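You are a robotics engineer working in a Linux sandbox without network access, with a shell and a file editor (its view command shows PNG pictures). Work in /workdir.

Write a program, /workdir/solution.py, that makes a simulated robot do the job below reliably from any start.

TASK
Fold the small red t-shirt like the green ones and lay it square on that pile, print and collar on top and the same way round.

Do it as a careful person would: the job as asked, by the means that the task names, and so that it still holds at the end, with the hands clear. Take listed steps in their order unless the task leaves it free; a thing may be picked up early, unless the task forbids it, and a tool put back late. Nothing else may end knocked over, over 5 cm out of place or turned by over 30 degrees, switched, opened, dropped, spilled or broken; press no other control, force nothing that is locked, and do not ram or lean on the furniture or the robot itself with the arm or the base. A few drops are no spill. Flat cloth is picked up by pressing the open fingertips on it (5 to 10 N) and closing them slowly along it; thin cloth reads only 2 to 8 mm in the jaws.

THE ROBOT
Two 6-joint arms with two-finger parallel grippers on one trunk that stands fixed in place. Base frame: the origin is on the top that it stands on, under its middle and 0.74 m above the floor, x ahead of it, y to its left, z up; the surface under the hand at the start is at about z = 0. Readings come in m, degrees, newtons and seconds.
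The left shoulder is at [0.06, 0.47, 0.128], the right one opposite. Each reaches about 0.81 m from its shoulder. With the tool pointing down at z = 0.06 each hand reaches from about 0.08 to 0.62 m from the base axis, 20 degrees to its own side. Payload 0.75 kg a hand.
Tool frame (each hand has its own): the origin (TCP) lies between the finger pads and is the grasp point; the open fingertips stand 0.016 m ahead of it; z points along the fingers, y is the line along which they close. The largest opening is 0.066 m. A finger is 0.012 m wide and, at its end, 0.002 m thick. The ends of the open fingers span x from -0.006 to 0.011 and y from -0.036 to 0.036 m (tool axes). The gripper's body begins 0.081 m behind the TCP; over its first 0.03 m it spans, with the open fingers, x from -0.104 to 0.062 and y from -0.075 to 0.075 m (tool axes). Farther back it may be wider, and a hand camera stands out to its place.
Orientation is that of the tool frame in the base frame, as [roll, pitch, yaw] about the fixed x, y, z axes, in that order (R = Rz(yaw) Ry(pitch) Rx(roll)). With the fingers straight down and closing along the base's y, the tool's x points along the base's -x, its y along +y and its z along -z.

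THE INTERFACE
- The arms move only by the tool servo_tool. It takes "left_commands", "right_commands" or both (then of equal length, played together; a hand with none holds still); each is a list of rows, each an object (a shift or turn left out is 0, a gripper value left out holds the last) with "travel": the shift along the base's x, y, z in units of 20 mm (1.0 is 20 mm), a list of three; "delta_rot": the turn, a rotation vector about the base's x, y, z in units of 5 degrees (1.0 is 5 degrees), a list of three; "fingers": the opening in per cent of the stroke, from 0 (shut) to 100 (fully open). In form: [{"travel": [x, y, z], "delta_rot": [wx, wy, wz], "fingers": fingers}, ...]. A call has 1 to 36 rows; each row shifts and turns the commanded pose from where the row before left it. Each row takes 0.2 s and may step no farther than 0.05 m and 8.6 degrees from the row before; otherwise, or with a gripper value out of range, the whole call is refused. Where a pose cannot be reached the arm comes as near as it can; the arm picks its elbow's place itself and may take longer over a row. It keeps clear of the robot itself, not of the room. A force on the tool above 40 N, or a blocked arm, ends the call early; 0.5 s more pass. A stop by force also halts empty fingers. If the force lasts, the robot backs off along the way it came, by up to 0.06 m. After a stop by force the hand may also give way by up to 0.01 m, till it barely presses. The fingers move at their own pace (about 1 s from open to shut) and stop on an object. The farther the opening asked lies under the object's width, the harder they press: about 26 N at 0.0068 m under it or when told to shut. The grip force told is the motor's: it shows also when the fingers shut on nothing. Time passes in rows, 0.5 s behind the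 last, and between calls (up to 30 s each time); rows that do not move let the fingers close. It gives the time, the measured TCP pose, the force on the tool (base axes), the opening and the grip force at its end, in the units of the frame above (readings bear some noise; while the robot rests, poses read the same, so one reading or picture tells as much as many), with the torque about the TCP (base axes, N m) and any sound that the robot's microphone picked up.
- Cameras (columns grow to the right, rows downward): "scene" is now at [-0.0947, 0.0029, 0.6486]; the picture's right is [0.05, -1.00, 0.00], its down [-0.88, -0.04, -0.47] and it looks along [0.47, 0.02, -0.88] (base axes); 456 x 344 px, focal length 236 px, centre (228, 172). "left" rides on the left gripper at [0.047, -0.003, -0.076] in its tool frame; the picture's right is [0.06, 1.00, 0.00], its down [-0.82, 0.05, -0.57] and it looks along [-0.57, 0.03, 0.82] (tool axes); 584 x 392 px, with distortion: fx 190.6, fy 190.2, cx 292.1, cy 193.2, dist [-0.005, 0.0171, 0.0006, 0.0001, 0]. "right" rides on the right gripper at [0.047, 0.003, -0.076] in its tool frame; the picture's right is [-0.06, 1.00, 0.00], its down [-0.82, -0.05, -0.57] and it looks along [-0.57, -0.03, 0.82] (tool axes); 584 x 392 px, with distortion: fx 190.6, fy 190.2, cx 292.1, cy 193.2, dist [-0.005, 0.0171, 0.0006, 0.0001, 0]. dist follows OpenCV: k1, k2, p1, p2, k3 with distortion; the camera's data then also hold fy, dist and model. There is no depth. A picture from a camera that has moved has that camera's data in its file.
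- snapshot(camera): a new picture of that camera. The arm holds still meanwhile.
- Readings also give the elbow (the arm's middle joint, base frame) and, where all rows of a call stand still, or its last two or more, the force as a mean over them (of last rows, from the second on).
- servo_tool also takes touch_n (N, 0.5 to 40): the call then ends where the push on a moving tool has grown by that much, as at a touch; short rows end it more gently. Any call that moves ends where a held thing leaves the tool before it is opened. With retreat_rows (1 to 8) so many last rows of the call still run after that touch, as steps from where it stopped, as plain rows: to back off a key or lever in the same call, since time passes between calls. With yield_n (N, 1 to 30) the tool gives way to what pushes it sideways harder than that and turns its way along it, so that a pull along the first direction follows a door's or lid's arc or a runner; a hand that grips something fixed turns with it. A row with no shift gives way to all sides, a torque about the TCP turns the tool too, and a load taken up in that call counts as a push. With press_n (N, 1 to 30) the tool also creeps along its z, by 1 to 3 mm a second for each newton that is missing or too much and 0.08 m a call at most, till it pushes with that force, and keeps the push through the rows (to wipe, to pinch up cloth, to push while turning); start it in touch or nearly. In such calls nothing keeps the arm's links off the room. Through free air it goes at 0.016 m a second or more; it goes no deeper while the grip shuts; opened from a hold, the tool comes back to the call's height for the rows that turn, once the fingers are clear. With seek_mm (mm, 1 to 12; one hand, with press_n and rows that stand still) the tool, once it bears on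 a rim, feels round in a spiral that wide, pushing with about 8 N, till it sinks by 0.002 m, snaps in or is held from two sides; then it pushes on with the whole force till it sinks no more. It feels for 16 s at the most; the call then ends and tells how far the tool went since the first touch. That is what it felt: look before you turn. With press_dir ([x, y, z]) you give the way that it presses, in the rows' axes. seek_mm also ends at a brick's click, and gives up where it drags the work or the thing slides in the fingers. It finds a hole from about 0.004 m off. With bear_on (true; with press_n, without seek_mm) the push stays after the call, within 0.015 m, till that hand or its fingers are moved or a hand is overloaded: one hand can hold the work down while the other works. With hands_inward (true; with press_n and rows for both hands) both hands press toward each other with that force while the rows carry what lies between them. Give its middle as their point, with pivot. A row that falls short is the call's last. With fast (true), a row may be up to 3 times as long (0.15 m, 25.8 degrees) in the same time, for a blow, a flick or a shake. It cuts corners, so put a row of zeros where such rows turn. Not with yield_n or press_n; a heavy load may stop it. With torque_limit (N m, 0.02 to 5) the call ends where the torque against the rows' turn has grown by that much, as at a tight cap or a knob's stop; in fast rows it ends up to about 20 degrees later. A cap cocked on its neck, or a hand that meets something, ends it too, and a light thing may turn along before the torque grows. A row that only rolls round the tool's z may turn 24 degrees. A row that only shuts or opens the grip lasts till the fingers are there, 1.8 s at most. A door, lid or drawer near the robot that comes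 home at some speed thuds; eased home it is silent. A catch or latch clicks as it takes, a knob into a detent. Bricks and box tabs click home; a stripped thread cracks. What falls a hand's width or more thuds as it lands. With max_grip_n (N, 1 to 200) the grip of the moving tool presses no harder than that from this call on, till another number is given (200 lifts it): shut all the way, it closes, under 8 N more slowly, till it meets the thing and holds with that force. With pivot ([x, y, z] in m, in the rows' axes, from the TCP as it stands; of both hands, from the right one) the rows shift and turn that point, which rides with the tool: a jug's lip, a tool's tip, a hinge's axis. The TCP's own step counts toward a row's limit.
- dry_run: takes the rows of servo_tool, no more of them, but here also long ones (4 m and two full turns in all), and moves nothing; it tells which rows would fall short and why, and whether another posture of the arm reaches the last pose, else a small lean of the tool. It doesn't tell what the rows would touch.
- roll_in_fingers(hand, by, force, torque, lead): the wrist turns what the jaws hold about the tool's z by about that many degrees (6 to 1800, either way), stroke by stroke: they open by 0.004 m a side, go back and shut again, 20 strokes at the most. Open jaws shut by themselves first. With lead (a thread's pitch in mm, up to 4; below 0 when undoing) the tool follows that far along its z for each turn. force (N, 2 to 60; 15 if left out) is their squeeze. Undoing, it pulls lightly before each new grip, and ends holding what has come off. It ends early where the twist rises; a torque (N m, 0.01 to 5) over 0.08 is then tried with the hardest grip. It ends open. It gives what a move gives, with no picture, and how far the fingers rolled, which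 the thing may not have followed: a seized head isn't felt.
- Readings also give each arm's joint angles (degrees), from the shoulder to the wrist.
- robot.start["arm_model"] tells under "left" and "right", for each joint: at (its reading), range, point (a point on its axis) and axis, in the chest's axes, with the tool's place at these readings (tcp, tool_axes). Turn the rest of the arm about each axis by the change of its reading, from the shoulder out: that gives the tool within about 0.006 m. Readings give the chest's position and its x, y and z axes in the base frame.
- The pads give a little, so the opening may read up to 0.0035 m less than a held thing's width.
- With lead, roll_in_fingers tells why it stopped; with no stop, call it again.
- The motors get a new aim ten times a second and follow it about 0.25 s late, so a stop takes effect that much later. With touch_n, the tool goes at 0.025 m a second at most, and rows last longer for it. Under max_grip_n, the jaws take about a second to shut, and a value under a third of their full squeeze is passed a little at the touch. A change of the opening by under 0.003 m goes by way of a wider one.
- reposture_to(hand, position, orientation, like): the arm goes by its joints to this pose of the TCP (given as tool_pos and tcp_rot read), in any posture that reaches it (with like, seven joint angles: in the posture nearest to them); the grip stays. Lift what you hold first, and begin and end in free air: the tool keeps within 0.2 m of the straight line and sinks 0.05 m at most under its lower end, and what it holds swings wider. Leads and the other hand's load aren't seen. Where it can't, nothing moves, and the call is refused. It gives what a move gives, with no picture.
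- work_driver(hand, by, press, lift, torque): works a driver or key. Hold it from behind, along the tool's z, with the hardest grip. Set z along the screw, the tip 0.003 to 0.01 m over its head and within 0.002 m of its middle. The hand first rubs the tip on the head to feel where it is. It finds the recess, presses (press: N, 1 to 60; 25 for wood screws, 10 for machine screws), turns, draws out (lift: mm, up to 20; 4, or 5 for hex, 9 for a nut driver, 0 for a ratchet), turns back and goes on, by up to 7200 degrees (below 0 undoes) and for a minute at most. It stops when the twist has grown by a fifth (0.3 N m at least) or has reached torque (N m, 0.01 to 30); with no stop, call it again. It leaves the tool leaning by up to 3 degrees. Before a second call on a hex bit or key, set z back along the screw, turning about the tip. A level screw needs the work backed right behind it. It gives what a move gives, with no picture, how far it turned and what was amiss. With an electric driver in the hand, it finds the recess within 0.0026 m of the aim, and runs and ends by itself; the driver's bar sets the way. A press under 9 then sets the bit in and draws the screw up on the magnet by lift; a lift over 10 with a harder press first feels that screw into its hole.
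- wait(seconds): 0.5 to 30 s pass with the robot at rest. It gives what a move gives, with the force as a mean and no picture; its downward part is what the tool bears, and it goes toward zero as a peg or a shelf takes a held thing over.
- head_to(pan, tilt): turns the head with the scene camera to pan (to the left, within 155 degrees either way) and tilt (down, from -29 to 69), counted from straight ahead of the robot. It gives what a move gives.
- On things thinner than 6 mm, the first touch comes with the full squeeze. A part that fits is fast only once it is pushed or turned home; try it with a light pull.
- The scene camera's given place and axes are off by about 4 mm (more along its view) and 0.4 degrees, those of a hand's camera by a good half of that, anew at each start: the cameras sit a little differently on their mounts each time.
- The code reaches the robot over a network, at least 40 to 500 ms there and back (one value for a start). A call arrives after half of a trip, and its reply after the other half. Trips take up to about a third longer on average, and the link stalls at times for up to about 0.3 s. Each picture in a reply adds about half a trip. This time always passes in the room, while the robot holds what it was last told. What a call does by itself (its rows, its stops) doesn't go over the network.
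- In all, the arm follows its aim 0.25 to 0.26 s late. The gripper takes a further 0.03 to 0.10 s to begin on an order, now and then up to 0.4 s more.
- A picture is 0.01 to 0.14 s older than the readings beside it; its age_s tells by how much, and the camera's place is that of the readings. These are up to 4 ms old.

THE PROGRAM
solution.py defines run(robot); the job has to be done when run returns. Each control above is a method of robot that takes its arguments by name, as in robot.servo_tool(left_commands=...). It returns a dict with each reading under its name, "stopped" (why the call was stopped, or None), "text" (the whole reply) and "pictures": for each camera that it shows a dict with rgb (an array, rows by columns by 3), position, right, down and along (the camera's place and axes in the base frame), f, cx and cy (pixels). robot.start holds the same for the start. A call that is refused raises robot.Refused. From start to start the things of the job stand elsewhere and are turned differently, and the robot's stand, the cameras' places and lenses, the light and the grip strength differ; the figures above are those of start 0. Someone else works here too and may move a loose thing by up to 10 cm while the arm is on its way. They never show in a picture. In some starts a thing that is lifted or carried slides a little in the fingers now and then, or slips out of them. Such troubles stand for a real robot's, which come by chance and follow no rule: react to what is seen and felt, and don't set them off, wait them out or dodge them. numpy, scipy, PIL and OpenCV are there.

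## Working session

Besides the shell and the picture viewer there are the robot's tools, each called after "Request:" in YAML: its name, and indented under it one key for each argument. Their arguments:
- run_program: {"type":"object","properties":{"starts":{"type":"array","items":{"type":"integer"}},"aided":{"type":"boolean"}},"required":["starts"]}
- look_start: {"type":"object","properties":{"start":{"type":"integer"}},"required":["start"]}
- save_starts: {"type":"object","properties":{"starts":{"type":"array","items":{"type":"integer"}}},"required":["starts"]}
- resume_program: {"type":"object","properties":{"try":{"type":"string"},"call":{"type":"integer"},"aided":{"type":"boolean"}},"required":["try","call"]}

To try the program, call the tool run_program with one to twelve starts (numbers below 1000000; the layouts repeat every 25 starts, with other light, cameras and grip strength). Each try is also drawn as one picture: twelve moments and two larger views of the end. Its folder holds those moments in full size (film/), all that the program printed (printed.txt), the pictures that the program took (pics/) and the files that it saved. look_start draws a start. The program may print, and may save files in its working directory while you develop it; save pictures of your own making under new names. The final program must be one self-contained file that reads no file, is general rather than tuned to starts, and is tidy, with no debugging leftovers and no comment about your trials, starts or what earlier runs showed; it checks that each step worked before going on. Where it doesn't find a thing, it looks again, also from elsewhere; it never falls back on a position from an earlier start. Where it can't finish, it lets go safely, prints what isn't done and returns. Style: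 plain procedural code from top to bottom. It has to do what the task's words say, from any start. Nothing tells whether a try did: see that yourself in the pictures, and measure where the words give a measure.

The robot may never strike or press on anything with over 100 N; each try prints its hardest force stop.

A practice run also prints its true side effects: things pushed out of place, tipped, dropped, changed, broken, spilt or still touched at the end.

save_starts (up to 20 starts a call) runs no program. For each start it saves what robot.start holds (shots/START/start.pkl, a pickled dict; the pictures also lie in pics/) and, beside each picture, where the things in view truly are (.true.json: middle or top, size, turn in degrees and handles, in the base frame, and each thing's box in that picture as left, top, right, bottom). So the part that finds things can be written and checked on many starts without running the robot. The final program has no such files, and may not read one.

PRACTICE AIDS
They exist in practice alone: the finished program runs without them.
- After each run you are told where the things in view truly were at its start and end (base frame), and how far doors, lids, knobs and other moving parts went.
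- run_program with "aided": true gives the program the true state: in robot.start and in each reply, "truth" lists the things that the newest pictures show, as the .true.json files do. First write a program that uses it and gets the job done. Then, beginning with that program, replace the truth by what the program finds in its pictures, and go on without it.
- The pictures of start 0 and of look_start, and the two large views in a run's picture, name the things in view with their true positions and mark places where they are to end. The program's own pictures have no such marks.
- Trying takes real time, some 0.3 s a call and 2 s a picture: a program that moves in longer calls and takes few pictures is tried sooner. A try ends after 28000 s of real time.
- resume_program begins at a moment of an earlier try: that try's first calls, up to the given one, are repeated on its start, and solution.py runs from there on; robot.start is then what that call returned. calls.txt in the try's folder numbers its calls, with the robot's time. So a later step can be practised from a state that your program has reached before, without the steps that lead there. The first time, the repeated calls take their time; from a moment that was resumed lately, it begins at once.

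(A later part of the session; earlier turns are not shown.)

```bash
cd /workdir; cat dev/main.py
```

```text
"""Fold the red t-shirt like the green ones and lay it on their pile.

The spread shirt is turned sideways, its sides are folded in and its collar is folded over onto its hem. The
folded shirt is then slid up to the pile, drawn onto it by one corner and squared up.

Lengths are in metres, forces in newtons, leans of the tool in degrees and all other angles in radians.
"""
import cv2
import numpy as np
from scipy.ndimage import map_coordinates
from scipy.optimize import least_squares
from scipy.spatial.transform import Rotation

SIDE = {"left": 1, "right": -1}
HAND = {1: "left", -1: "right"}
UP = np.array([0.0, 0.0, 1.0])

STROKE = 0.066                 # the fingers' largest opening
TIP = 0.016                    # the fingertips stand this far ahead of the TCP
WRIST = 0.216                  # from the fingertips back to the wrist's middle
ARM = 0.606                    # from the shoulder to the wrist, stretched out

PINCH_FORCE = 9                # push on the cloth while the fingers close
CLOTH = 0.0016                 # the least opening of fingers that have a hold of cloth
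RETRY_LEANS = (0, 3, -2, 5, 1)  # added to the fingers' lean at each attempt of a pinch
PILE_TOP = 0.042               # height of the pile of two folded shirts
TOW_BEARING = np.radians(143.5)  # from a folded shirt's collar round to its corner at the left end of the fold
NEAT = 0.025                   # how far size and edges may differ from the pile's

WOOD = np.array([1.16, 1.0, 0.77])  # red, green and blue of the table in neutral light
CELL = 0.002                   # cell size of the top view of the table
MAP = np.stack(np.broadcast_arrays(*np.ogrid[0:0.85:CELL, -0.6:0.95:CELL], 0.0), axis=-1)

state = {}                     # the last readings, the last look at the scene and each hand's commanded pose


# ---------------------------------------------------------------- geometry

def unit(vector):
    return vector / max(np.linalg.norm(vector), 1e-9)


def at_height(point, z):
    return np.array([point[0], point[1], z])


def heading(angle):
    return np.array([np.cos(angle), np.sin(angle), 0.0])


def bearing(vector):
    return np.arctan2(vector[1], vector[0])


def angle_between(first, second):
    return np.arctan2(np.cross(first, second)[2], first @ second)


def yawed(angle):
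    return Rotation.from_rotvec(angle * UP)


def steps(count):
    return np.linspace(0, 1, count + 1)[1:]


def shifted(points, pivot, shift):
    """Points after a slide over the table; `shift` is x, y and a turn about the pivot."""
    return pivot + at_height(shift, 0) + yawed(shift[2]).apply(points - pivot)


def pointing_down(facing):
    """Fingers down, closing across `facing`, with the hand's camera looking along it."""
    return Rotation.from_matrix(np.column_stack([-facing, np.cross(UP, facing), -UP]))


def leaned(turn, toward, degrees):
    """Swing the fingertips toward a level direction."""
    return Rotation.from_rotvec(np.cross(toward, UP) * np.radians(degrees)) * turn


def outward_of(hand, point):
    return unit(at_height(point - state["shoulder"][hand], 0))


def reachable(hand, tip, turn):
    """Whether the arm takes this pose with both its elbow and its wrist well short of straight."""
    fingers = turn.apply(UP)
    arm = tip - WRIST * fingers - state["shoulder"][hand]
    stretch = np.linalg.norm(arm)
    if not 0.17 < stretch < ARM - 0.02:
        return False
    forearm_slope = np.arccos(stretch / ARM) - np.arcsin(arm[2] / stretch)
    return fingers @ (np.sin(forearm_slope) * unit(at_height(arm, 0)) + np.cos(forearm_slope) * UP) < -0.2


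def within_reach(hand, tip, turn, toward=None):
    """Lean the tool, along its arm's direction unless told another, as little as the arm needs."""
    if toward is None:
        toward = outward_of(hand, tip)
    for degrees in sorted(range(-60, 61), key=abs):
        if reachable(hand, tip, leaned(turn, toward, degrees)):
            return leaned(turn, toward, degrees)
    raise RuntimeError("the shirt is out of reach")


def wrist_roll(hand, tip, turn):
    """The tool's turn about the vertical, counted from the arm's own direction, and its lean."""
    lean = Rotation.align_vectors([turn.apply(UP)], [-UP])[0]
    return angle_between(outward_of(hand, tip), (lean.inv() * turn).apply([-1, 0, 0])), lean.as_rotvec()


def route(hand, start, goal, width):
    """Waypoints along a straight line that turn the wrist the way round that it can go."""
    roll_a, lean_a = wrist_roll(hand, *start[:2])
    roll_b, lean_b = wrist_roll(hand, *goal[:2])
    path = []
    for t in steps(8):
        tip = start[0] + t * (goal[0] - start[0])
        facing = yawed(roll_a + t * (roll_b - roll_a)).apply(outward_of(hand, tip))
        turn = Rotation.from_rotvec(lean_a + t * (lean_b - lean_a)) * pointing_down(facing)
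        path.append((tip, within_reach(hand, tip, turn), width))
    return path


# ---------------------------------------------------------------- moving

def measured(hand):
    """Fingertip position and tool orientation, as the motors read them."""
    turn = Rotation.from_euler("xyz", state["reading"][hand + "_tcp_rot"], degrees=True)
    return np.array(state["reading"][hand + "_tool_pos"]) + TIP * turn.apply(UP), turn


def opening(hand):
    return state["reading"][hand + "_width"]


def move(robot, paths, step=0.045, rest=0, **options):
    """Take the hands together through their lists of (fingertip, orientation, opening). Tells if they arrived."""
    rows = {hand: [] for hand in paths}
    for goals in zip(*paths.values()):
        shifts, spins = {}, {}
        for hand, (tip, turn, _) in zip(paths, goals):
            last_tip, last_turn = state[hand]
            shifts[hand] = tip - last_tip - TIP * (turn.apply(UP) - last_turn.apply(UP))
            spins[hand] = (turn * last_turn.inv()).as_rotvec(degrees=True)
            state[hand] = (tip, turn)
        count = 1 + int(max(max(np.linalg.norm(shifts[hand]) / step, np.linalg.norm(spins[hand]) / 8.4)
                            for hand in paths))
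        for hand, (_, _, width) in zip(paths, goals):
            row = {"travel": (shifts[hand] / count / 0.02).tolist(), "delta_rot": (spins[hand] / count / 5).tolist()}
            if width is not None:
                row["fingers"] = float(np.clip(100 * width / STROKE, 0, 100))
            rows[hand] += [row] * count
    for hand in paths:
        rows[hand] += [{}] * rest
    for first in range(0, max(map(len, rows.values())), 36):
        commands = {hand + "_commands": rows[hand][first:first + 36] for hand in paths}
        state["reading"] = robot.servo_tool(**commands, **options)
        if state["reading"]["stopped"]:
            break
    if state["reading"]["stopped"] or any(np.linalg.norm(measured(hand)[0] - state[hand][0]) > 0.04 for hand in paths):
        state.update({hand: measured(hand) for hand in paths})
        return False
    return True


def park(robot):
    """Raise the hands and take them to the sides, out of the scene camera's way, with the elbows up."""
    paths = {}
    for hand, side in SIDE.items():
        tip, turn = state[hand]
        above = at_height(tip, max(tip[2], 0.13))
        aside = np.array([0.38, side * 0.42, 0.30])
        paths[hand] = [(above, within_reach(hand, above, turn), None)]
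        paths[hand] += route(hand, paths[hand][0], (aside, pointing_down(heading(0))), None)
    move(robot, paths)
    for hand in SIDE:
        tip, turn, _ = paths[hand][-1]
        try:
            state["reading"] = robot.reposture_to(hand=hand, position=(tip - TIP * turn.apply(UP)).tolist(),
                                                  orientation=turn.as_euler("xyz", degrees=True).tolist(),
                                                  like=[10, 0, 0, 80, 0, 105, 10])
            state[hand] = measured(hand) if state["reading"]["stopped"] else (tip, turn)
        except robot.Refused:
            print("The", hand, "arm keeps its posture.")


def travel(robot, goals, widths):
    """Take the hands through free air to poses over the cloth."""
    paths = {}
    for hand, (tip, turn) in goals.items():
        paths[hand] = route(hand, state[hand], (at_height(tip, max(tip[2], 0.13)), turn), widths[hand])
        paths[hand].append((tip, within_reach(hand, tip, turn), None))
    return move(robot, paths)


def bear_down(robot, hands, force):
    """Command the hands lower till each presses with about this force. The farther out, the softer the arm."""
    for _ in range(12):
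        paths = {}
        for hand in hands:
            tip, turn = state[hand]
            missing = force - state["reading"][hand + "_contact_force"][2]
            softness = np.sum((tip - state["shoulder"][hand])[:2] ** 2) / 330
            if missing > 0.25 * force:
                paths[hand] = [(tip - np.clip(missing * softness, 0.001, 0.005) * UP, turn, None)]
        if not paths:
            return
        move(robot, paths)


def press(robot, goals, force):
    """Set the fingertips down on the cloth and press."""
    paths = {}
    for hand, (tip, turn) in goals.items():
        lowest = np.abs(turn.as_matrix()[2, :2]) @ (0.008, opening(hand) / 2 + 0.002)
        paths[hand] = [(tip + (lowest + gap) * UP, turn, None) for gap in (0.02, 0.001)]
    move(robot, paths, step=0.015)
    bear_down(robot, goals, force)


def let_go(robot, hands, width=0.03):
    """Open about the lower finger, then draw the fingers out along themselves."""
    paths = {}
    for hand in hands:
        tip, turn = state[hand]
        raised = tip + abs(turn.apply([0, 1, 0])[2]) * width / 2 * UP
        paths[hand] = [(tip + t * (raised - tip), turn, t * width) for t in (0.4, 0.8, 1, 1)]
        for back in (0.015, 0.035, 0.06):
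            point = raised - back * turn.apply(UP)
            paths[hand].append((point, within_reach(hand, point, turn), None))
    move(robot, paths)


def set_down(robot, hand):
    """Lower the hand till it touches what lies under it, and let go."""
    tip, turn = state[hand]
    if tip[2] > 0.03:
        move(robot, {hand: [(at_height(tip, 0.02), turn, None)]}, step=0.005, touch_n=6)
    let_go(robot, [hand])


# ---------------------------------------------------------------- seeing

def take_picture(robot, camera):
    """A new picture, with its colour cast taken out by the wood of the table."""
    picture = robot.snapshot(camera=camera)["pictures"][camera]
    rgb = picture["rgb"].astype(np.float32)
    smooth = cv2.blur(rgb, (5, 5))
    r, g, b = cv2.split(smooth)
    wood = smooth[(r > 1.25 * b) & (r < 1.5 * g) & (g > 60)]
    if len(wood) > 2000:
        rgb *= WOOD / np.median(wood / wood[:, 1:2], axis=0)
    return dict(picture, rgb=rgb)


def redness(picture):
    """Above zero where the picture shows red cloth."""
    r, g, b = cv2.split(cv2.GaussianBlur(picture["rgb"], (0, 0), 0.6))
    return (r - 2 * g + np.minimum(b, g)) / (r + 15) - 0.2


def greenness(picture):
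    """Above zero where the picture shows green cloth."""
    r, g, b = cv2.split(cv2.GaussianBlur(picture["rgb"], (0, 0), 0.6))
    return (g - np.maximum(r, 1.08 * b)) / (g + 15) - 0.01


def woodiness(picture):
    """Above zero where the picture shows the bare table."""
    r, g, b = cv2.split(cv2.GaussianBlur(picture["rgb"], (0, 0), 0.8))
    warm = (r > 1.15 * b) & (r > g) & (redness(picture) < 0)
    bright = g > 0.5 * np.percentile(np.append(g[warm], 100), 80)
    return (warm & bright & (np.abs(b / (r + 1) * WOOD[0] / WOOD[2] - 1) < 0.27)).astype(np.float32) - 0.5


def cleaned(mask, size):
    return cv2.morphologyEx(mask.astype(np.uint8), cv2.MORPH_OPEN, np.ones((size, size)))


def widened(mask, size):
    return cv2.dilate(mask, np.ones((size, size)))


def pixels_of(picture, points):
    """Where points of the base frame show in a picture of the scene camera."""
    offset = points - picture["position"]
    depth = np.maximum(offset @ picture["along"], 1e-3)
    return np.stack([picture["cx"] + picture["f"] * (offset @ picture["right"]) / depth,
                     picture["cy"] + picture["f"] * (offset @ picture["down"]) / depth], axis=-1)


def rays_of(picture, pixels):
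    lens = np.array([[picture["f"], 0, picture["cx"]], [0, picture.get("fy", picture["f"]), picture["cy"]], [0, 0, 1]])
    flat = cv2.undistortPoints(np.array(pixels, float).reshape(-1, 1, 2), lens,
                               np.array(picture.get("dist", np.zeros(5)), float))[:, 0]
    return flat[:, :1] * picture["right"] + flat[:, 1:] * picture["down"] + picture["along"]


def on_plane(eye, rays, height):
    return eye + rays * (height - eye[2]) / np.minimum(rays[:, 2:], -0.1)


def from_above(picture, score, height):
    """Where a score of the scene picture is positive, drawn on the level plane at that height."""
    pixels = pixels_of(picture, MAP + height * UP).astype(np.float32)
    return (cv2.remap(score, pixels, None, cv2.INTER_LINEAR, borderValue=-1) > 0).astype(np.uint8)


def largest_blot(mask):
    contours = cv2.findContours(cleaned(mask, 3), cv2.RETR_EXTERNAL, cv2.CHAIN_APPROX_NONE)[0]
    return max(contours, key=cv2.contourArea, default=None)


def patch_of(mask, height):
    """The largest blot of a top view: its middle, its outline and a map of distances to that outline."""
    contour = largest_blot(mask)
    if contour is None or cv2.contourArea(contour) * CELL ** 2 < 0.012:
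        return None
    mask = cv2.drawContours(np.zeros_like(mask), [contour], 0, 1, -1)
    outside = cv2.distanceTransform(1 - mask, cv2.DIST_L2, 5)
    inside = cv2.distanceTransform(mask, cv2.DIST_L2, 5)
    distance = cv2.GaussianBlur(np.where(mask, 0.5 - inside, outside - 0.5) * CELL, (0, 0), 1.2)
    return {"middle": MAP[mask > 0].mean(axis=0), "outline": MAP[contour[:, 0, 1], contour[:, 0, 0]],
            "distance": distance, "height": height}


def distance_to(patch, points):
    """Distance from a patch's outline: below zero inside it."""
    cells = (points - MAP[0, 0])[:, :2].T / CELL
    return map_coordinates(patch["distance"], cells, order=1, mode="nearest", output=float)


def edge_along(patch, start, direction):
    """Where a line from a point inside a patch leaves it."""
    line = start + np.outer(np.arange(0, 0.5, 0.001), direction)
    inside = np.flatnonzero(distance_to(patch, line) < 0)
    if len(inside) == 0:
        raise RuntimeError("the shirt does not lie as expected")
    return at_height(line[inside[-1]], patch["height"])


def footprint(picture, score, bottom, top):
    """The plan of a thick, convex thing: what its silhouettes at its bottom and at its top have in common."""
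    common = np.ones(MAP.shape[:2], np.uint8)
    for height in (bottom, top):
        contour = largest_blot(from_above(picture, score, height))
        if contour is None:
            return None
        common &= cv2.fillConvexPoly(np.zeros_like(common), cv2.convexHull(contour), 1)
    return patch_of(common, (bottom + top) / 2)


def rectangle(patch, roughly):
< truncated lines 357-644 >
... for hand in grips})
    return None


def fold_over(robot, patch, grips, errors, crease, out, arc, drift):
    """Carry the pinched edge in an arc over the crease, set it down and let go.

    If a hand loses its hold on the way, the edge is laid down on the side of the crease that is nearer.
    """
    shift = track(take_picture(robot, "scene"), patch, crease, out, 0.005 * out)
    crease, out = shifted(crease, crease, shift), yawed(shift[2]).apply(out)
    paths = {}
    for hand, error in errors.items():
        tip, turn = measured(hand)[0] + error, state[hand][1]
        radius = (tip - crease) @ out
        log("radius", round(radius, 3))  # DEV
        foot = at_height(tip - radius * out, 0) - error
        facing = grip_at(tip, out, grips[hand][2])[2]
        swivel = arc["swivel"] * angle_between(grips[hand][1], out)
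        tip_in = arc["tip_in"] + max(0, np.degrees(np.arcsin((yawed(swivel) * turn).apply(UP) @ facing)) - 4)
        paths[hand] = []
        for t in steps(14):
            point = foot + radius * np.cos(t * np.pi) * out + min(1, 1.5 * t) * drift.get(hand, 0)
            point[2] += np.hypot(arc["end_height"] * min(1, 2 * t), arc["rise"] * radius * np.sin(t * np.pi))
            pose = leaned(leaned(yawed(t * swivel) * turn, facing, -t * tip_in), out, t * arc["trail"])
            paths[hand].append((point, within_reach(hand, point, pose), None))
    if not move(robot, paths):
        log("HELD False", [round(opening(hand) * 1000, 1) for hand in paths])  # DEV
        done = min(np.argmin([np.linalg.norm(goal[0] - state[hand][0]) for goal in path])
                   for hand, path in paths.items())
        move(robot, {hand: path[done:] if done > 8 else path[done::-1] for hand, path in paths.items()})
    if drift: take_picture(robot, "scene")  # DEV
    let_go(robot, grips)


# ---------------------------------------------------------------- folding

def sideways_shift(shirt):
    """The slide that lays the spread shirt across the table where there is room, and the side its collar goes to."""
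    room = room_around(state["scene"])
    choices = []
    for side in (1, -1):
        for offset in np.arange(0.0, 0.125, 0.01):
            shift = at_height(np.array([0.34, side * offset, 0]) - shirt["middle"],
                              angle_between(shirt["along"], heading(side * 1.62)))
            gap = min(distance_to(room, shifted(shirt["outline"], shirt["middle"], part)).min()
                      for part in (0.4 * shift, 0.7 * shift, shift, shift - [0.075, 0, 0]))
            cost = -10 * min(gap, 0.03) + 0.3 * np.linalg.norm(shift[:2]) + 0.05 * abs(shift[2]) + abs(offset - 0.05)
            choices.append((cost, shift, side))
    return min(choices, key=lambda choice: choice[0])[1:]


def lay_sideways(robot):
    """Turn the spread shirt so that one hand has its collar end and the other its hem."""
    for _ in range(7):
        shirt = spread_shirt(find_shirt(robot, 0.002))
        shift, side = sideways_shift(shirt)
        log("sideways", side, shift.round(3))  # DEV
        if np.all(np.abs(shift) < (0.025, 0.04, 0.14)):
            brief("flat", shirt)  # DEV
            return shirt
        up, out = shirt["length"] * shirt["along"], side * 0.245 * shirt["span"] * shirt["across"]
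        spots = {HAND[side]: shirt["hem"] + 0.79 * up + out, HAND[-side]: shirt["hem"] + 0.1 * up - out}
        slide(robot, spots, shirt["middle"], shift)
    raise RuntimeError("the shirt does not slide into place")


def fold_side(robot, shirt, side, width, place):
    """Fold one side in to leave a strip of the given width, with one hand at the cuff and the other at the hem."""
    arc = {"rise": 0.7, "end_height": 0.016, "trail": 38, "tip_in": 0, "swivel": 1}
    collar_side = 1 if shirt["along"][1] > 0 else -1
    retries = list(RETRY_LEANS)
    for _ in range(9):
        hem, along, out = shirt["hem"], shirt["along"], side * shirt["across"]
        middle = hem + shirt["length"] / 2 * along
        sleeve = shirt["outline"][(shirt["outline"] - middle) @ along > 0] - hem
        cuff = np.mean(sleeve[sleeve @ out > (sleeve @ out).max() - 0.006] @ along)
        edges = {HAND[collar_side]: edge_along(shirt, hem + (cuff - 0.005) * along, out),
                 HAND[-collar_side]: edge_along(shirt, hem + 0.025 * along, out)}
        log("SIDE", [int(1000 * (edge - hem) @ out) for edge in edges.values()], middle.round(3), round(np.degrees(bearing(along)), 1))  # DEV
        other_side = np.mean([(hem - edge_along(shirt, middle + end * along, -out)) @ out for end in (-0.15, 0, 0.15)])
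        crease = width - other_side if other_side < 0.7 * width else width / 2 + 0.007
        grips = {hand: grip_at(edge, out, outward_of(hand, edge + 0.15 * out))
                 for hand, edge in edges.items() if (edge - hem) @ out > crease + 0.028}
        if not grips:
            return shirt
        if np.linalg.norm((place - middle) * [1, 0.5, 0]) > 0.03:
            spots = {HAND[end * collar_side]: middle + (0.36 * end * shirt["length"] - 0.015) * along for end in (1, -1)}
            slide(robot, spots, middle, place - middle)
        elif retries:
            errors = pinch(robot, shirt, grips, 0.012, np.add((7, 2.5), retries.pop(0)))
            if errors:
                fold_over(robot, shirt, grips, errors, middle + crease * out, out, arc, {})
        shirt = follow_shirt(robot, shirt, out)
    raise RuntimeError("a side of the shirt does not stay folded in")


def shoulder_grips(strip):
    """Where the hands take the shoulders of the strip, whose collar points at the robot."""
    left = -strip["across"]
    grips = {}
    for hand, side in SIDE.items():
        reach = strip["outline"] @ (0.5 * strip["along"] + 0.87 * side * left)
        corner = strip["outline"][reach > reach.max() - 0.003].mean(axis=0)
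        out = yawed(-side * 0.38).apply(strip["along"])
        grips[hand] = grip_at(edge_along(strip, corner - 0.012 * side * left - 0.05 * out, out), out, side * left)
    return grips


def fold_end(robot, along, length):
    """Turn the strip's collar toward the robot and fold it over onto the hem. Gives the way that it then points."""
    arc = {"rise": 0.57, "end_height": 0.026, "trail": 20, "tip_in": 10, "swivel": 1.6}
    retries = list(RETRY_LEANS)
    for _ in range(10):
        strip = rectangle(find_shirt(robot, 0.005), along)
        brief("strip", strip)  # DEV
        middle, along = strip["middle"], strip["along"]
        if strip["length"] < 1.3 * length:
            return -along
        shift = at_height(np.array([0.365, 0, 0]) - middle, angle_between(along, heading(np.pi)))
        if np.any(np.abs(shift) > (0.025, 0.035, 0.14)):
            collar_side = 1 if along[1] > 0 else -1
            spots = {HAND[end * collar_side]: middle + end * (strip["length"] / 2 - 0.04) * along for end in (1, -1)}
            along = slide(robot, spots, middle, shift).apply(along)
            log("along", round(np.degrees(bearing(along))))  # DEV
        elif retries:
            grips = shoulder_grips(strip)
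            splay = max(0, 280 * (0.14 - (grips["right"][0] - grips["left"][0]) @ strip["across"]))
            errors = pinch(robot, strip, grips, 0.012, np.add((8, 3), retries.pop(0)), splay)
            if errors:
                drift = {hand: (0.004 - P["apart"] * side) * strip["across"] for hand, side in SIDE.items()}
                crease = middle + (strip["length"] / 2 - length - 0.034) * along
                fold_over(robot, strip, grips, errors, crease, along, arc, drift)
    raise RuntimeError("the shirt does not stay folded in half")


# ---------------------------------------------------------------- stacking

def leading_corner(pack):
    """The folded shirt's corner at the left end of its fold, and the direction from its middle to there."""
    out = unit(pack["width"] * pack["across"] - pack["length"] * pack["along"])
    return edge_along(pack, pack["middle"], out), out


def shift_onto(pack, pile):
    """The slide that would lay the folded shirt square on the pile."""
    return at_height(pile["middle"] - pack["middle"], angle_between(pack["along"], pile["along"]))


def edge_error(pack, pile):
    """About how far the folded shirt's edges lie from the pile's through its being shifted and turned."""
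    shift = shift_onto(pack, pile)
    return max(abs(shift @ pile["along"]), abs(shift @ pile["across"])) + 0.08 * abs(shift[2])


def tow(robot, pack, pile):
    """Pinch a corner of the folded shirt and draw it along its diagonal onto the pile, watching the last bit."""
    corner, out = leading_corner(pack)
    grip = grip_at(corner, out, outward_of("left", corner + 0.15 * out))
    errors = pinch(robot, pack, {"left": grip}, 0.011, (15, 7), locate=corner_error, hover=0.04)
    if errors is None:
        return
    error = errors["left"] + pack["base"] * UP
    held = at_height(measured("left")[0] + error, 0)
    end = shifted(held, pack["middle"], shift_onto(pack, pile))
    ahead = yawed(TOW_BEARING).apply(pile["along"])
    aside = np.cross(UP, ahead)
    run_up = np.clip(np.linalg.norm(end - held), 0.01, 0.27)
    entry = end - run_up * ahead
    upright = yawed(angle_between(out, ahead)) * pointing_down(grip[2])

    def draw(points):
        path = []
        for point in points:
            to_go = min(1, np.linalg.norm(end - point) / 0.27)
            tip = at_height(point, PILE_TOP + 0.013 + min(0.05, 0.12 * to_go)) - error
            path.append((tip, within_reach("left", tip, leaned(upright, -ahead, 10 * (1 - to_go))), None))
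        return move(robot, {"left": path}, step=0.025)

    going = not follow_pile(take_picture(robot, "scene"), pile) and draw([(held + entry) / 2, entry])
    if going and run_up > 0.06:
        going = draw(np.linspace(entry, end - 0.035 * ahead, P["rows"] + 1)[1:])
    for part in (0.7, 1):
        seen = going and folded_shirt(take_picture(robot, "scene"), pile["along"], PILE_TOP)
        if seen:
            here, gap = at_height(state["left"][0] + error, 0), shift_onto(seen, pile)
            log("gap", round(gap @ ahead, 3), round(gap @ aside, 3), round(np.degrees(gap[2]), 1))  # DEV
            steer = np.clip(0.6 * gap @ aside + 0.1 * gap[2], -0.012, 0.012)
            end = here + np.clip(gap @ ahead, 0, 0.07) * ahead + steer * aside
            going = draw([here + part * (end - here)])
    if going:
        let_go(robot, ["left"], 0.035)
    else:
        log("tow stopped")  # DEV
        set_down(robot, "left")


def staging(pile):
    """Where the folded shirt waits on the table, off the pile's far right corner, and which way it points."""
    for swing in np.arange(0, -1, -0.02):
        middle = pile["middle"] + yawed(swing).apply(0.265 * pile["along"] - 0.22 * pile["across"])
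        if middle[0] < 0.6:
            break
    return {"middle": middle, "along": yawed(swing).apply(pile["along"])}


def stack(robot, along):
    """Bring the folded shirt onto the pile and square it up. Gives the two as they were last seen."""
    pile = find_pile(robot)
    nudges = 2
    for _ in range(12):
        pack = find_folded(robot, along, PILE_TOP)
        follow_pile(state["scene"], pile)
        shift = shift_onto(pack, pile)
        if np.linalg.norm(shift[:2]) <= 0.24: brief("end", pack); log("off", shift.round(3), round(edge_error(pack, pile), 3)); inspect(robot, pack)  # DEV
        if np.linalg.norm(shift[:2]) > 0.24:
            pack, pile = find_folded(robot, along, 0), find_pile(robot)
            brief("pack", pack); brief("pile", pile)  # DEV
            shift = shift_onto(pack, staging(pile))
            if np.linalg.norm(shift[:2]) > 0.025 or abs(shift[2]) > 0.15:
                turn = slide(robot, {"left": pack["middle"] + 0.006 * UP}, pack["middle"], shift, STROKE, 8)
                along = turn.apply(pack["along"])
                log("along", round(np.degrees(bearing(along))))  # DEV
            else:
                tow(robot, pack, pile)
                along = unit(pack["along"] + pile["along"])
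        elif shift @ leading_corner(pack)[1] > 0.03:
            tow(robot, pack, pile)
        elif edge_error(pack, pile) > P["tight"] and nudges:
            nudges -= 1
            with_slack = at_height(shift[:2] + 0.01 * unit(shift[:2]), 1.5 * shift[2])
            slide(robot, {"left": at_height(pack["middle"], pack["height"])}, pack["middle"], with_slack, STROKE, P["nudge"])
        else:
            return pack, pile
    raise RuntimeError("the folded shirt does not come onto the pile")


def flaws_of(pack, pile):
    """What the last picture shows to be amiss with the shirt on the pile."""
    printed = print_on(state["scene"], redness(state["scene"]), pack, PILE_TOP + 0.025)
    log("print", printed is not None and ((printed - pack["middle"]) @ pile["along"]).round(3))  # DEV
    checks = {"its edges are off the pile's": edge_error(pack, pile) > NEAT,
              "its length differs from the pile's": abs(pack["length"] - pile["length"]) > NEAT,
              "its print does not show at the fold": printed is None or (printed - pack["middle"]) @ pile["along"] > 0}
    return [flaw for flaw, found in checks.items() if found]


# ---------------------------------------------------------------- the job

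def give_up(robot):
    """Put down what the hands hold and take them clear."""
    state.update({hand: measured(hand) for hand in SIDE})
    try:
        for hand in SIDE:
            if state["reading"][hand + "_finger_force"] > 1:
                set_down(robot, hand)
        park(robot)
    except (RuntimeError, robot.Refused):
        rows = [{"fingers": 60}] + [{"travel": [0, 0, 1]}] * 5
        robot.servo_tool(left_commands=rows, right_commands=rows)


def run(robot):
    state["reading"] = robot.start
    state["shoulder"] = {hand: np.add(robot.start["chest position"], robot.start["arm_model"][hand]["point"][1])
                         for hand in SIDE}
    state.update({hand: measured(hand) for hand in SIDE})
    variant(robot)  # DEV
    to_do = ["folding the sides in", "folding the shirt in half", "laying it on the pile"]
    try:
        park(robot)
        pile = find_pile(robot)
        brief("pile", pile)  # DEV

        shirt = lay_sideways(robot)
        near = -1 if shirt["across"][0] > 0 else 1
        aside = (shirt["hem"] + shirt["length"] / 2 * shirt["along"])[1]
        shirt = fold_side(robot, shirt, near, pile["width"], np.array([0.34, aside, 0]))
        shirt = fold_side(robot, shirt, -near, pile["width"], np.array([0.27, aside, 0]))
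        to_do.pop(0)

        along = fold_end(robot, shirt["along"], pile["length"])
        to_do.pop(0)

        flaws = flaws_of(*stack(robot, along))
        print("The shirt lies folded on the pile" + "".join(", but " + flaw for flaw in flaws) + ".")
    except Exception as trouble:
        import traceback; log(traceback.format_exc())  # DEV
        print("Not done: {} ({}).".format(", ".join(to_do), trouble))
        give_up(robot)
```

```bash
cd /workdir; cat dev/exp.py; cat dev/var.py; cat build.sh; for d in runs/024_start*; do echo == $d; grep -E "SET|PINCH|LIFT|TOP|held thing" $d/log.txt | cut -c1-110 | tr '\n' '|' | sed 's/SET/\nSET/g'; echo; done
```

```text
SETS=[(0.012,(8,3),9),(0.012,(8,3),6),(0.012,(12,8),9),(0.018,(8,3),9),(0.018,(10,6),6.5),(0.012,(12,8),6.5)]
def fold_end(robot, along, length):
    global PINCH_FORCE
    k=int(os.getcwd().split('start')[-1])%25; n=0
    while n<7:
        strip = rectangle(find_shirt(robot, 0.005), along)
        brief("strip", strip)
        middle, along = strip["middle"], strip["along"]
        shift = at_height(np.array([0.365, 0, 0]) - middle, angle_between(along, heading(np.pi)))
        if np.any(np.abs(shift) > (0.04, 0.035, 0.14)):
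            collar_side = 1 if along[1] > 0 else -1
            spots = {HAND[end * collar_side]: middle + end * (strip["length"] / 2 - 0.04) * along for end in (1, -1)}
            along = slide(robot, spots, middle, shift).apply(along); continue
        i=(k+n*(1 if k<6 else -1))%6; n+=1
        depth,leans,PINCH_FORCE=SETS[i]; log('SET',i)
        grips = shoulder_grips(strip)
        splay = max(0, 280 * (0.14 - (grips["right"][0] - grips["left"][0]) @ strip["across"]))
        errors = pinch(robot, strip, grips, depth, leans, splay)
        if errors:
            for h in SIDE: take_picture(robot,h)
            base={h:(measured(h)[0],state[h][1]) for h in SIDE}
            ok=move(robot,{h:[(base[h][0]+[0.005,0.002*SIDE[h],0.04],base[h][1],None),(base[h][0]+[0.045,0.007*SIDE[h],0.10],base[h][1],None)] for h in SIDE})
            log('LIFT',ok,[round(opening(h)*1000,1) for h in SIDE])
            for h in SIDE: take_picture(robot,h)
            move(robot,{h:[(base[h][0]+[0.0,0,0.03],base[h][1],None),(base[h][0]+[0.0,0,0.008],base[h][1],None)] for h in SIDE})
            let_go(robot,SIDE)
        T=robot.snapshot(camera='scene')['truth']; top=[t['top_z'] for t in T if 'red' in t['name']]; log('TOP',top)
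        if top and top[0]>0.048: break
    park(robot); robot.head_to(pan=-100,tilt=-20); take_picture(robot,'scene')
    raise SystemExit
_job=run
def run(robot):
    try: _job(robot)
    except SystemExit: pass


P={}
def variant(robot):
    k=int(os.getcwd().split('start')[-1])%25
    P.update(apart=[0.007,0.011][k%2],rows=[12,24][k//2%2],tight=0.008,nudge=[6,9,13][k%3])
    log('variant',k,P)
def brief(n,d):
    log(n.upper(),d['middle'][:2].round(3),'ang %.1f'%np.degrees(bearing(d['along'])),{k:round(float(v),3) for k,v in d.items() if np.ndim(v)==0 and k not in('height','top')})
def inspect(robot,pack):
    c=pack['middle']; f=pack['along']
    tip=at_height(c,0.30)+0.02*f
    goal=(tip,within_reach('left',tip,leaned(pointing_down(f),f,-6)))
    move(robot,{'left':route('left',state['left'],goal,0.066)}); take_picture(robot,'left')
    park(robot)
cat dev/main.py dev/var.py dev/dbg.py > solution.py; python3 -m py_compile solution.py && echo built; date
== runs/024_start150
PINCH [2.6, 2.3] of [48, 38] 0|PINCH [2.3, 2.0] of [47, 38] 0|
SET 0|PINCH [2.3, 2.6] of [41, 41] 0|LIFT True [2.3, 2.3]|TOP [0.021]|
SET 1|#95 servo_tool t=168.6 real=1305 | l n=10 tip [172  75   2] lag [ 0 -2  3] F [-0.2, 0.9, 5.3] w 5.0 | r n=10 t|PINCH [3.0, 3.3] of [44, 40] 0|LIFT True [3.0, 3.3]|TOP [0.021]|
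SET 2|#116 servo_tool t=195.9 real=1526 | l n=10 tip [172  78   1] lag [-1  0  2] F [-0.9, 0.7, 2.5] w 14.2 | r n=10|PINCH [3.6, 2.6] of [45, 42] 0|LIFT True [3.3, 2.3]|TOP [0.022]|
SET 3|#142 servo_tool t=234.8 real=1937 | l n=10 tip [175  74   2] lag [ 4 -2  5] F [-0.9, -0.1, 4.1] w 6.6 | r n=10|PINCH [4.0, 4.6] of [56, 53] 0|LIFT True [4.0, 4.6]|TOP [0.026]|
SET 4|PINCH [7.6, 6.3] of [55, 56] 0|LIFT True [6.6, 3.6]|TOP [0.024]|
SET 5|PINCH [3.6, 2.3] of [39, 38] 0|LIFT True [3.3, 2.0]|TOP [0.02]|
SET 0|PINCH [3.6, 3.6] of [39, 38] 0|LIFT True [3.6, 3.3]|TOP [0.02]|
== runs/024_start151
PINCH [5.0, 2.4] of [51, 38] 0|PINCH [2.2, 1.9] of [47, 40] 0|
SET 1|PINCH [2.9, 3.4] of [41, 39] 0|LIFT True [2.9, 3.3]|TOP [0.023]|
SET 2|PINCH [3.6, 3.2] of [49, 42] 0|LIFT True [3.4, 3.0]|TOP [0.023]|
SET 3|PINCH [5.7, 3.6] of [53, 51] 0|LIFT True [5.0, 3.4]|TOP [0.024]|
SET 4|PINCH [3.7, 6.6] of [51, 54] 0|LIFT True [3.6, 4.2]|TOP [0.023]|
SET 5|PINCH [3.7, 2.9] of [40, 40] 0|LIFT True [3.4, 2.9]|TOP [0.024]|
SET 0|PINCH [3.6, 3.7] of [39, 38] 0|LIFT True [3.4, 3.4]|TOP [0.024]|
SET 1|PINCH [3.6, 4.0] of [39, 39] 0|LIFT True [3.4, 3.9]|TOP [0.024]|
== runs/024_start152
PINCH [3.2, 2.4] of [47, 39] 0|PINCH [2.4, 3.2] of [49, 38] 0|
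SET 2|PINCH [1.9, 2.2] of [42, 40] 0|LIFT True [1.9, 2.2]|TOP [0.02]|
SET 3|PINCH [4.2, 6.7] of [51, 50] 0|LIFT True [3.7, 6.1]|TOP [0.022]|
SET 4|#112 servo_tool t=213.1 real=1740 | l n=10 tip [172  65   6] lag [0 0 2] F [-0.5, 0.6, 3.9] w 7.9 | r n=10 tip|PINCH [4.0, 3.7] of [55, 52] 0|LIFT True [3.9, 3.7]|TOP [0.025]|
SET 5|PINCH [4.6, 4.0] of [44, 38] 0|LIFT True [4.0, 3.7]|TOP [0.023]|
SET 0|PINCH [4.0, 3.6] of [39, 47] 0|LIFT True [3.6, 3.4]|TOP [0.022]|
SET 1|PINCH [3.7, 3.6] of [38, 39] 0|LIFT True [3.7, 3.4]|TOP [0.025]|
SET 2|PINCH [3.6, 3.9] of [42, 44] 0|LIFT True [3.4, 3.7]|TOP [0.026]|
== runs/024_start153
PINCH [2.8, 2.1] of [47, 39] 0|PINCH [2.2, 2.2] of [45, 40] 0|
SET 3|PINCH [6.7, 3.1] of [53, 57] 0.0|LIFT True [2.0, 2.9]|TOP [0.024]|
SET 4|#93 servo_tool t=140.3 real=1042 | l n=10 tip [177  68   3] lag [-2  1  2] F [0.4, 0.4, 5.2] w 21.7 | r n=10 t|PINCH [3.5, 5.7] of [57, 60] 0|LIFT True [3.4, 3.5]|TOP [0.025]|
SET 5|PINCH [3.6, 3.6] of [48, 40] 0|LIFT True [3.6, 3.4]|TOP [0.025]|
SET 0|#134 servo_tool t=210.6 real=1775 | l n=10 tip [164  70   3] lag [ 4 -2  4] F [-0.2, 1.5, 3.9] w 12.7 | r n=10|PINCH [3.8, 3.6] of [39, 40] 0|LIFT True [3.6, 3.5]|TOP [0.033]|
SET 1|#161 servo_tool t=240.3 real=2065 | l n=10 tip [156  69   4] lag [3 0 3] F [-1.2, 0.9, 4.1] w 7.6 | r n=10 tip|PINCH [3.6, 3.4] of [54, 42] 0|LIFT True [3.5, 3.4]|TOP [0.033]|
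SET 2|PINCH [3.4, 3.8] of [47, 44] 0|LIFT True [3.4, 3.6]|TOP [0.027]|
SET 3|PINCH [3.6, 6.0] of [51, 53] 0|LIFT True [3.6, 3.4]|TOP [0.028]|
== runs/024_start154
PINCH [5.9, 2.3] of [52, 39] 0|PINCH [4.0, 4.1] of [46, 39] 0|
SET 4|PINCH [2.9, 7.4] of [53, 51] 0|LIFT True [2.7, 6.8]|TOP [0.024]|
SET 5|PINCH [6.1, 6.5] of [50, 40] 0|LIFT True [3.4, 6.1]|TOP [0.03]|
SET 0|PINCH [5.4, 6.8] of [45, 42] 0|LIFT True [4.5, 6.1]|TOP [0.027]|
SET 1|PINCH [3.6, 6.8] of [45, 41] 0|LIFT True [3.4, 6.7]|TOP [0.029]|
SET 2|#163 servo_tool t=254.4 real=2302 | l n=10 tip [152  95   4] lag [-1  0  4] F [-0.4, 1.2, 4.0] w 21.2 | r n=10|PINCH [6.1, 6.7] of [49, 39] 0|LIFT True [3.4, 4.9]|TOP [0.023]|
SET 3|PINCH [7.6, 6.7] of [60, 51] 0|LIFT True [4.1, 6.1]|TOP [0.027]|
SET 4|PINCH [7.4, 6.8] of [56, 51] 0|LIFT True [6.7, 6.3]|TOP [0.022]|
== runs/024_start155
PINCH [2.4, 2.2] of [49, 39] 0|PINCH [3.4, 2.4] of [47, 40] 0|
SET 5|PINCH [1.4, 1.7] of [38, 46] 1.7|TOP [0.043]|
SET 0|PINCH [3.1, 2.4] of [41, 43] 0|LIFT True [2.9, 2.4]|TOP [0.039]|
SET 1|PINCH [3.6, 2.4] of [42, 51] 0|LIFT True [3.6, 2.4]|TOP [0.034]|
SET 2|PINCH [3.6, 2.6] of [44, 50] 0|LIFT True [3.6, 2.4]|TOP [0.033]|
SET 3|PINCH [6.2, 6.5] of [54, 60] 0|LIFT True [5.0, 2.4]|TOP [0.025]|
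SET 4|PINCH [3.6, 8.2] of [52, 60] 0|LIFT True [3.6, 4.3]|TOP [0.031]|
SET 5|PINCH [3.6, 6.5] of [38, 56] 0|LIFT True [3.4, 3.6]|TOP [0.03]|
== runs/024_start156
PINCH [2.9, 2.3] of [49, 39] 0|PINCH [2.6, 2.3] of [44, 38] 0|
SET 0|PINCH [2.6, 3.5] of [40, 41] 0|LIFT True [2.6, 3.2]|TOP [0.025]|
SET 5|#95 servo_tool t=173.3 real=1238 | l n=10 tip [176  82   0] lag [-5  1  2] F [-0.8, 0.5, 2.0] w 13.6 | r n=10 |PINCH [2.3, 3.8] of [43, 39] 0|LIFT True [2.0, 3.5]|TOP [0.027]|
SET 4|PINCH [3.8, 6.1] of [53, 53] 0|LIFT True [3.5, 5.2]|TOP [0.031]|
SET 3|PINCH [6.7, 6.7] of [54, 52] 0|LIFT True [4.9, 3.5]|TOP [0.025]|
SET 2|PINCH [3.2, 3.2] of [44, 40] 0|LIFT True [2.9, 3.2]|TOP [0.024]|
SET 1|PINCH [3.8, 4.1] of [38, 42] 0|LIFT True [3.5, 3.8]|TOP [0.027]|
SET 0|PINCH [3.8, 3.8] of [39, 41] 0|LIFT True [3.5, 3.8]|TOP [0.026]|
== runs/024_start157
PINCH [2.7, 2.2] of [47, 38] 0|PINCH [5.3, 2.3] of [46, 40] 0|
SET 1|PINCH [4.6, 5.5] of [41, 40] 0|LIFT True [2.1, 2.2]|TOP [0.021]|
SET 0|PINCH [2.6, 5.5] of [44, 40] 0|LIFT True [2.5, 4.2]|TOP [0.028]|
SET 5|PINCH [3.0, 6.6] of [46, 40] 0|LIFT True [2.9, 3.4]|TOP [0.03]|
SET 4|PINCH [7.3, 6.8] of [59, 52] 0|LIFT True [6.4, 5.9]|TOP [0.026]|
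SET 3|#157 servo_tool t=288.6 real=2376 | l n=10 tip [170  97   2] lag [ 2 -4  5] F [-0.6, 1.1, 3.9] w 16.3 | r n=10|PINCH [6.6, 6.9] of [53, 51] 0|LIFT True [6.2, 6.1]|TOP [0.022]|
SET 2|#183 servo_tool t=332.0 real=2727 | l n=10 tip [158 107   2] lag [ 0 -2  3] F [-0.5, 0.5, 6.4] w 6.4 | r n=10 |PINCH [3.4, 3.1] of [43, 39] 0|LIFT True [3.2, 3.1]|TOP [0.025]|
SET 1|PINCH [6.5, 3.6] of [50, 40] 0|LIFT True [3.5, 3.5]|TOP [0.02]|
== runs/024_start158
PINCH [2.3, 3.3] of [45, 39] 0|PINCH [2.3, 3.3] of [47, 39] 0|
SET 2|PINCH [3.3, 3.6] of [39, 43] 0|LIFT True [2.3, 1.7]|TOP [0.021]|
SET 1|PINCH [4.3, 3.3] of [52, 44] 0|LIFT True [4.3, 3.3]|TOP [0.024]|
SET 0|PINCH [4.3, 3.3] of [44, 38] 0|LIFT True [4.0, 3.3]|TOP [0.022]|
SET 5|PINCH [5.3, 5.3] of [42, 40] 0|LIFT True [4.3, 4.6]|TOP [0.021]|
SET 4|#153 servo_tool t=259.9 real=2216 | l n=10 tip [145  70   4] lag [ 1 -1  4] F [-0.3, -0.2, 5.8] w 11.6 | r n=1|PINCH [6.3, 3.6] of [51, 54] 0|LIFT True [4.0, 3.6]|TOP [0.022]|
SET 3|PINCH [6.3, 4.3] of [55, 52] 0|LIFT True [4.6, 4.3]|TOP [0.026]|
SET 2|PINCH [3.6, 3.3] of [42, 40] 0|LIFT True [3.6, 3.0]|TOP [0.02]|
== runs/024_start159
PINCH [3.3, 2.6] of [51, 38] 0|PINCH [4.0, 2.6] of [48, 38] 0|
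SET 3|#73 servo_tool t=143.8 real=963 | l n=10 tip [179  59   4] lag [ 3 -3  6] F [-0.6, 0.9, 5.1] w 5.0 | r n=10 ti|PINCH [4.0, 3.6] of [52, 53] 0|LIFT True [4.0, 3.6]|TOP [0.027]|
SET 2|PINCH [4.3, 4.0] of [46, 41] 0|LIFT True [4.0, 4.0]|TOP [0.027]|
SET 1|#119 servo_tool t=221.0 real=1706 | l n=10 tip [176  70   4] lag [2 0 4] F [0.2, 0.2, 4.6] w 6.6 | r n=10 tip |PINCH [6.3, 4.0] of [39, 44] 0|LIFT True [5.9, 4.0]|TOP [0.028]|
SET 0|#140 servo_tool t=256.6 real=2045 | l n=10 tip [160  72   4] lag [ 3 -1  4] F [0.3, 0.6, 4.0] w 8.9 | r n=10 t|PINCH [5.0, 4.0] of [41, 43] 0|LIFT True [5.0, 3.6]|TOP [0.027]|
SET 5|PINCH [4.3, 4.0] of [45, 47] 0|LIFT True [4.0, 4.0]|TOP [0.027]|
SET 4|PINCH [4.0, 4.0] of [54, 52] 0|LIFT True [4.0, 3.6]|TOP [0.028]|
SET 3|PINCH [8.3, 4.0] of [57, 52] 0|LIFT True [4.0, 3.6]|TOP [0.031]|
== runs/024_start160
PINCH [2.7, 2.3] of [48, 40] 0|PINCH [2.4, 2.1] of [48, 41] 0|
SET 4|PINCH [3.9, 3.4] of [51, 59] 0|LIFT True [3.9, 3.3]|TOP [0.037]|
SET 3|PINCH [4.2, 3.9] of [50, 54] 0|LIFT True [4.0, 3.7]|TOP [0.028]|
SET 2|#116 servo_tool t=219.0 real=1864 | l n=10 tip [164  41   2] lag [ 2 -1  4] F [0.2, 2.2, 5.2] w 9.3 | r n=10 t|PINCH [4.8, 4.4] of [38, 41] 0|LIFT True [4.7, 4.4]|TOP [0.026]|
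SET 1|PINCH [4.5, 5.2] of [39, 44] 0|LIFT True [4.3, 5.1]|TOP [0.028]|
SET 0|PINCH [6.3, 5.1] of [41, 40] 0|LIFT True [4.8, 5.0]|TOP [0.029]|
SET 5|PINCH [4.5, 5.3] of [40, 39] 0|LIFT True [4.4, 4.6]|TOP [0.025]|
SET 4|PINCH [6.3, 5.0] of [53, 51] 0|LIFT True [5.0, 5.0]|TOP [0.031]|
== runs/024_start161
PINCH [4.5, 3.1] of [49, 39] 0|PINCH [4.5, 3.9] of [49, 39] 0|
SET 5|#71 servo_tool t=120.2 real=800 | l n=10 tip [173  55   2] lag [-1  1  0] F [-0.2, 1.5, 4.6] w 5.3 | r n=10 ti|PINCH [2.0, 2.2] of [41, 41] 0|LIFT True [2.0, 2.2]|TOP [0.022]|
SET 4|PINCH [6.2, 6.2] of [55, 52] 0|LIFT True [3.4, 5.0]|TOP [0.024]|
SET 3|PINCH [6.4, 6.2] of [54, 53] 0|LIFT True [5.3, 5.3]|TOP [0.033]|
SET 2|PINCH [6.7, 6.2] of [42, 44] 0|LIFT True [6.2, 5.3]|TOP [0.03]|
SET 1|PINCH [6.4, 3.9] of [42, 43] 0|LIFT True [6.2, 3.9]|TOP [0.03]|
SET 0|PINCH [6.4, 4.5] of [44, 43] 0|LIFT True [6.2, 4.2]|TOP [0.024]|
SET 5|PINCH [6.7, 6.2] of [42, 40] 0|LIFT True [6.2, 3.9]|TOP [0.026]|
```

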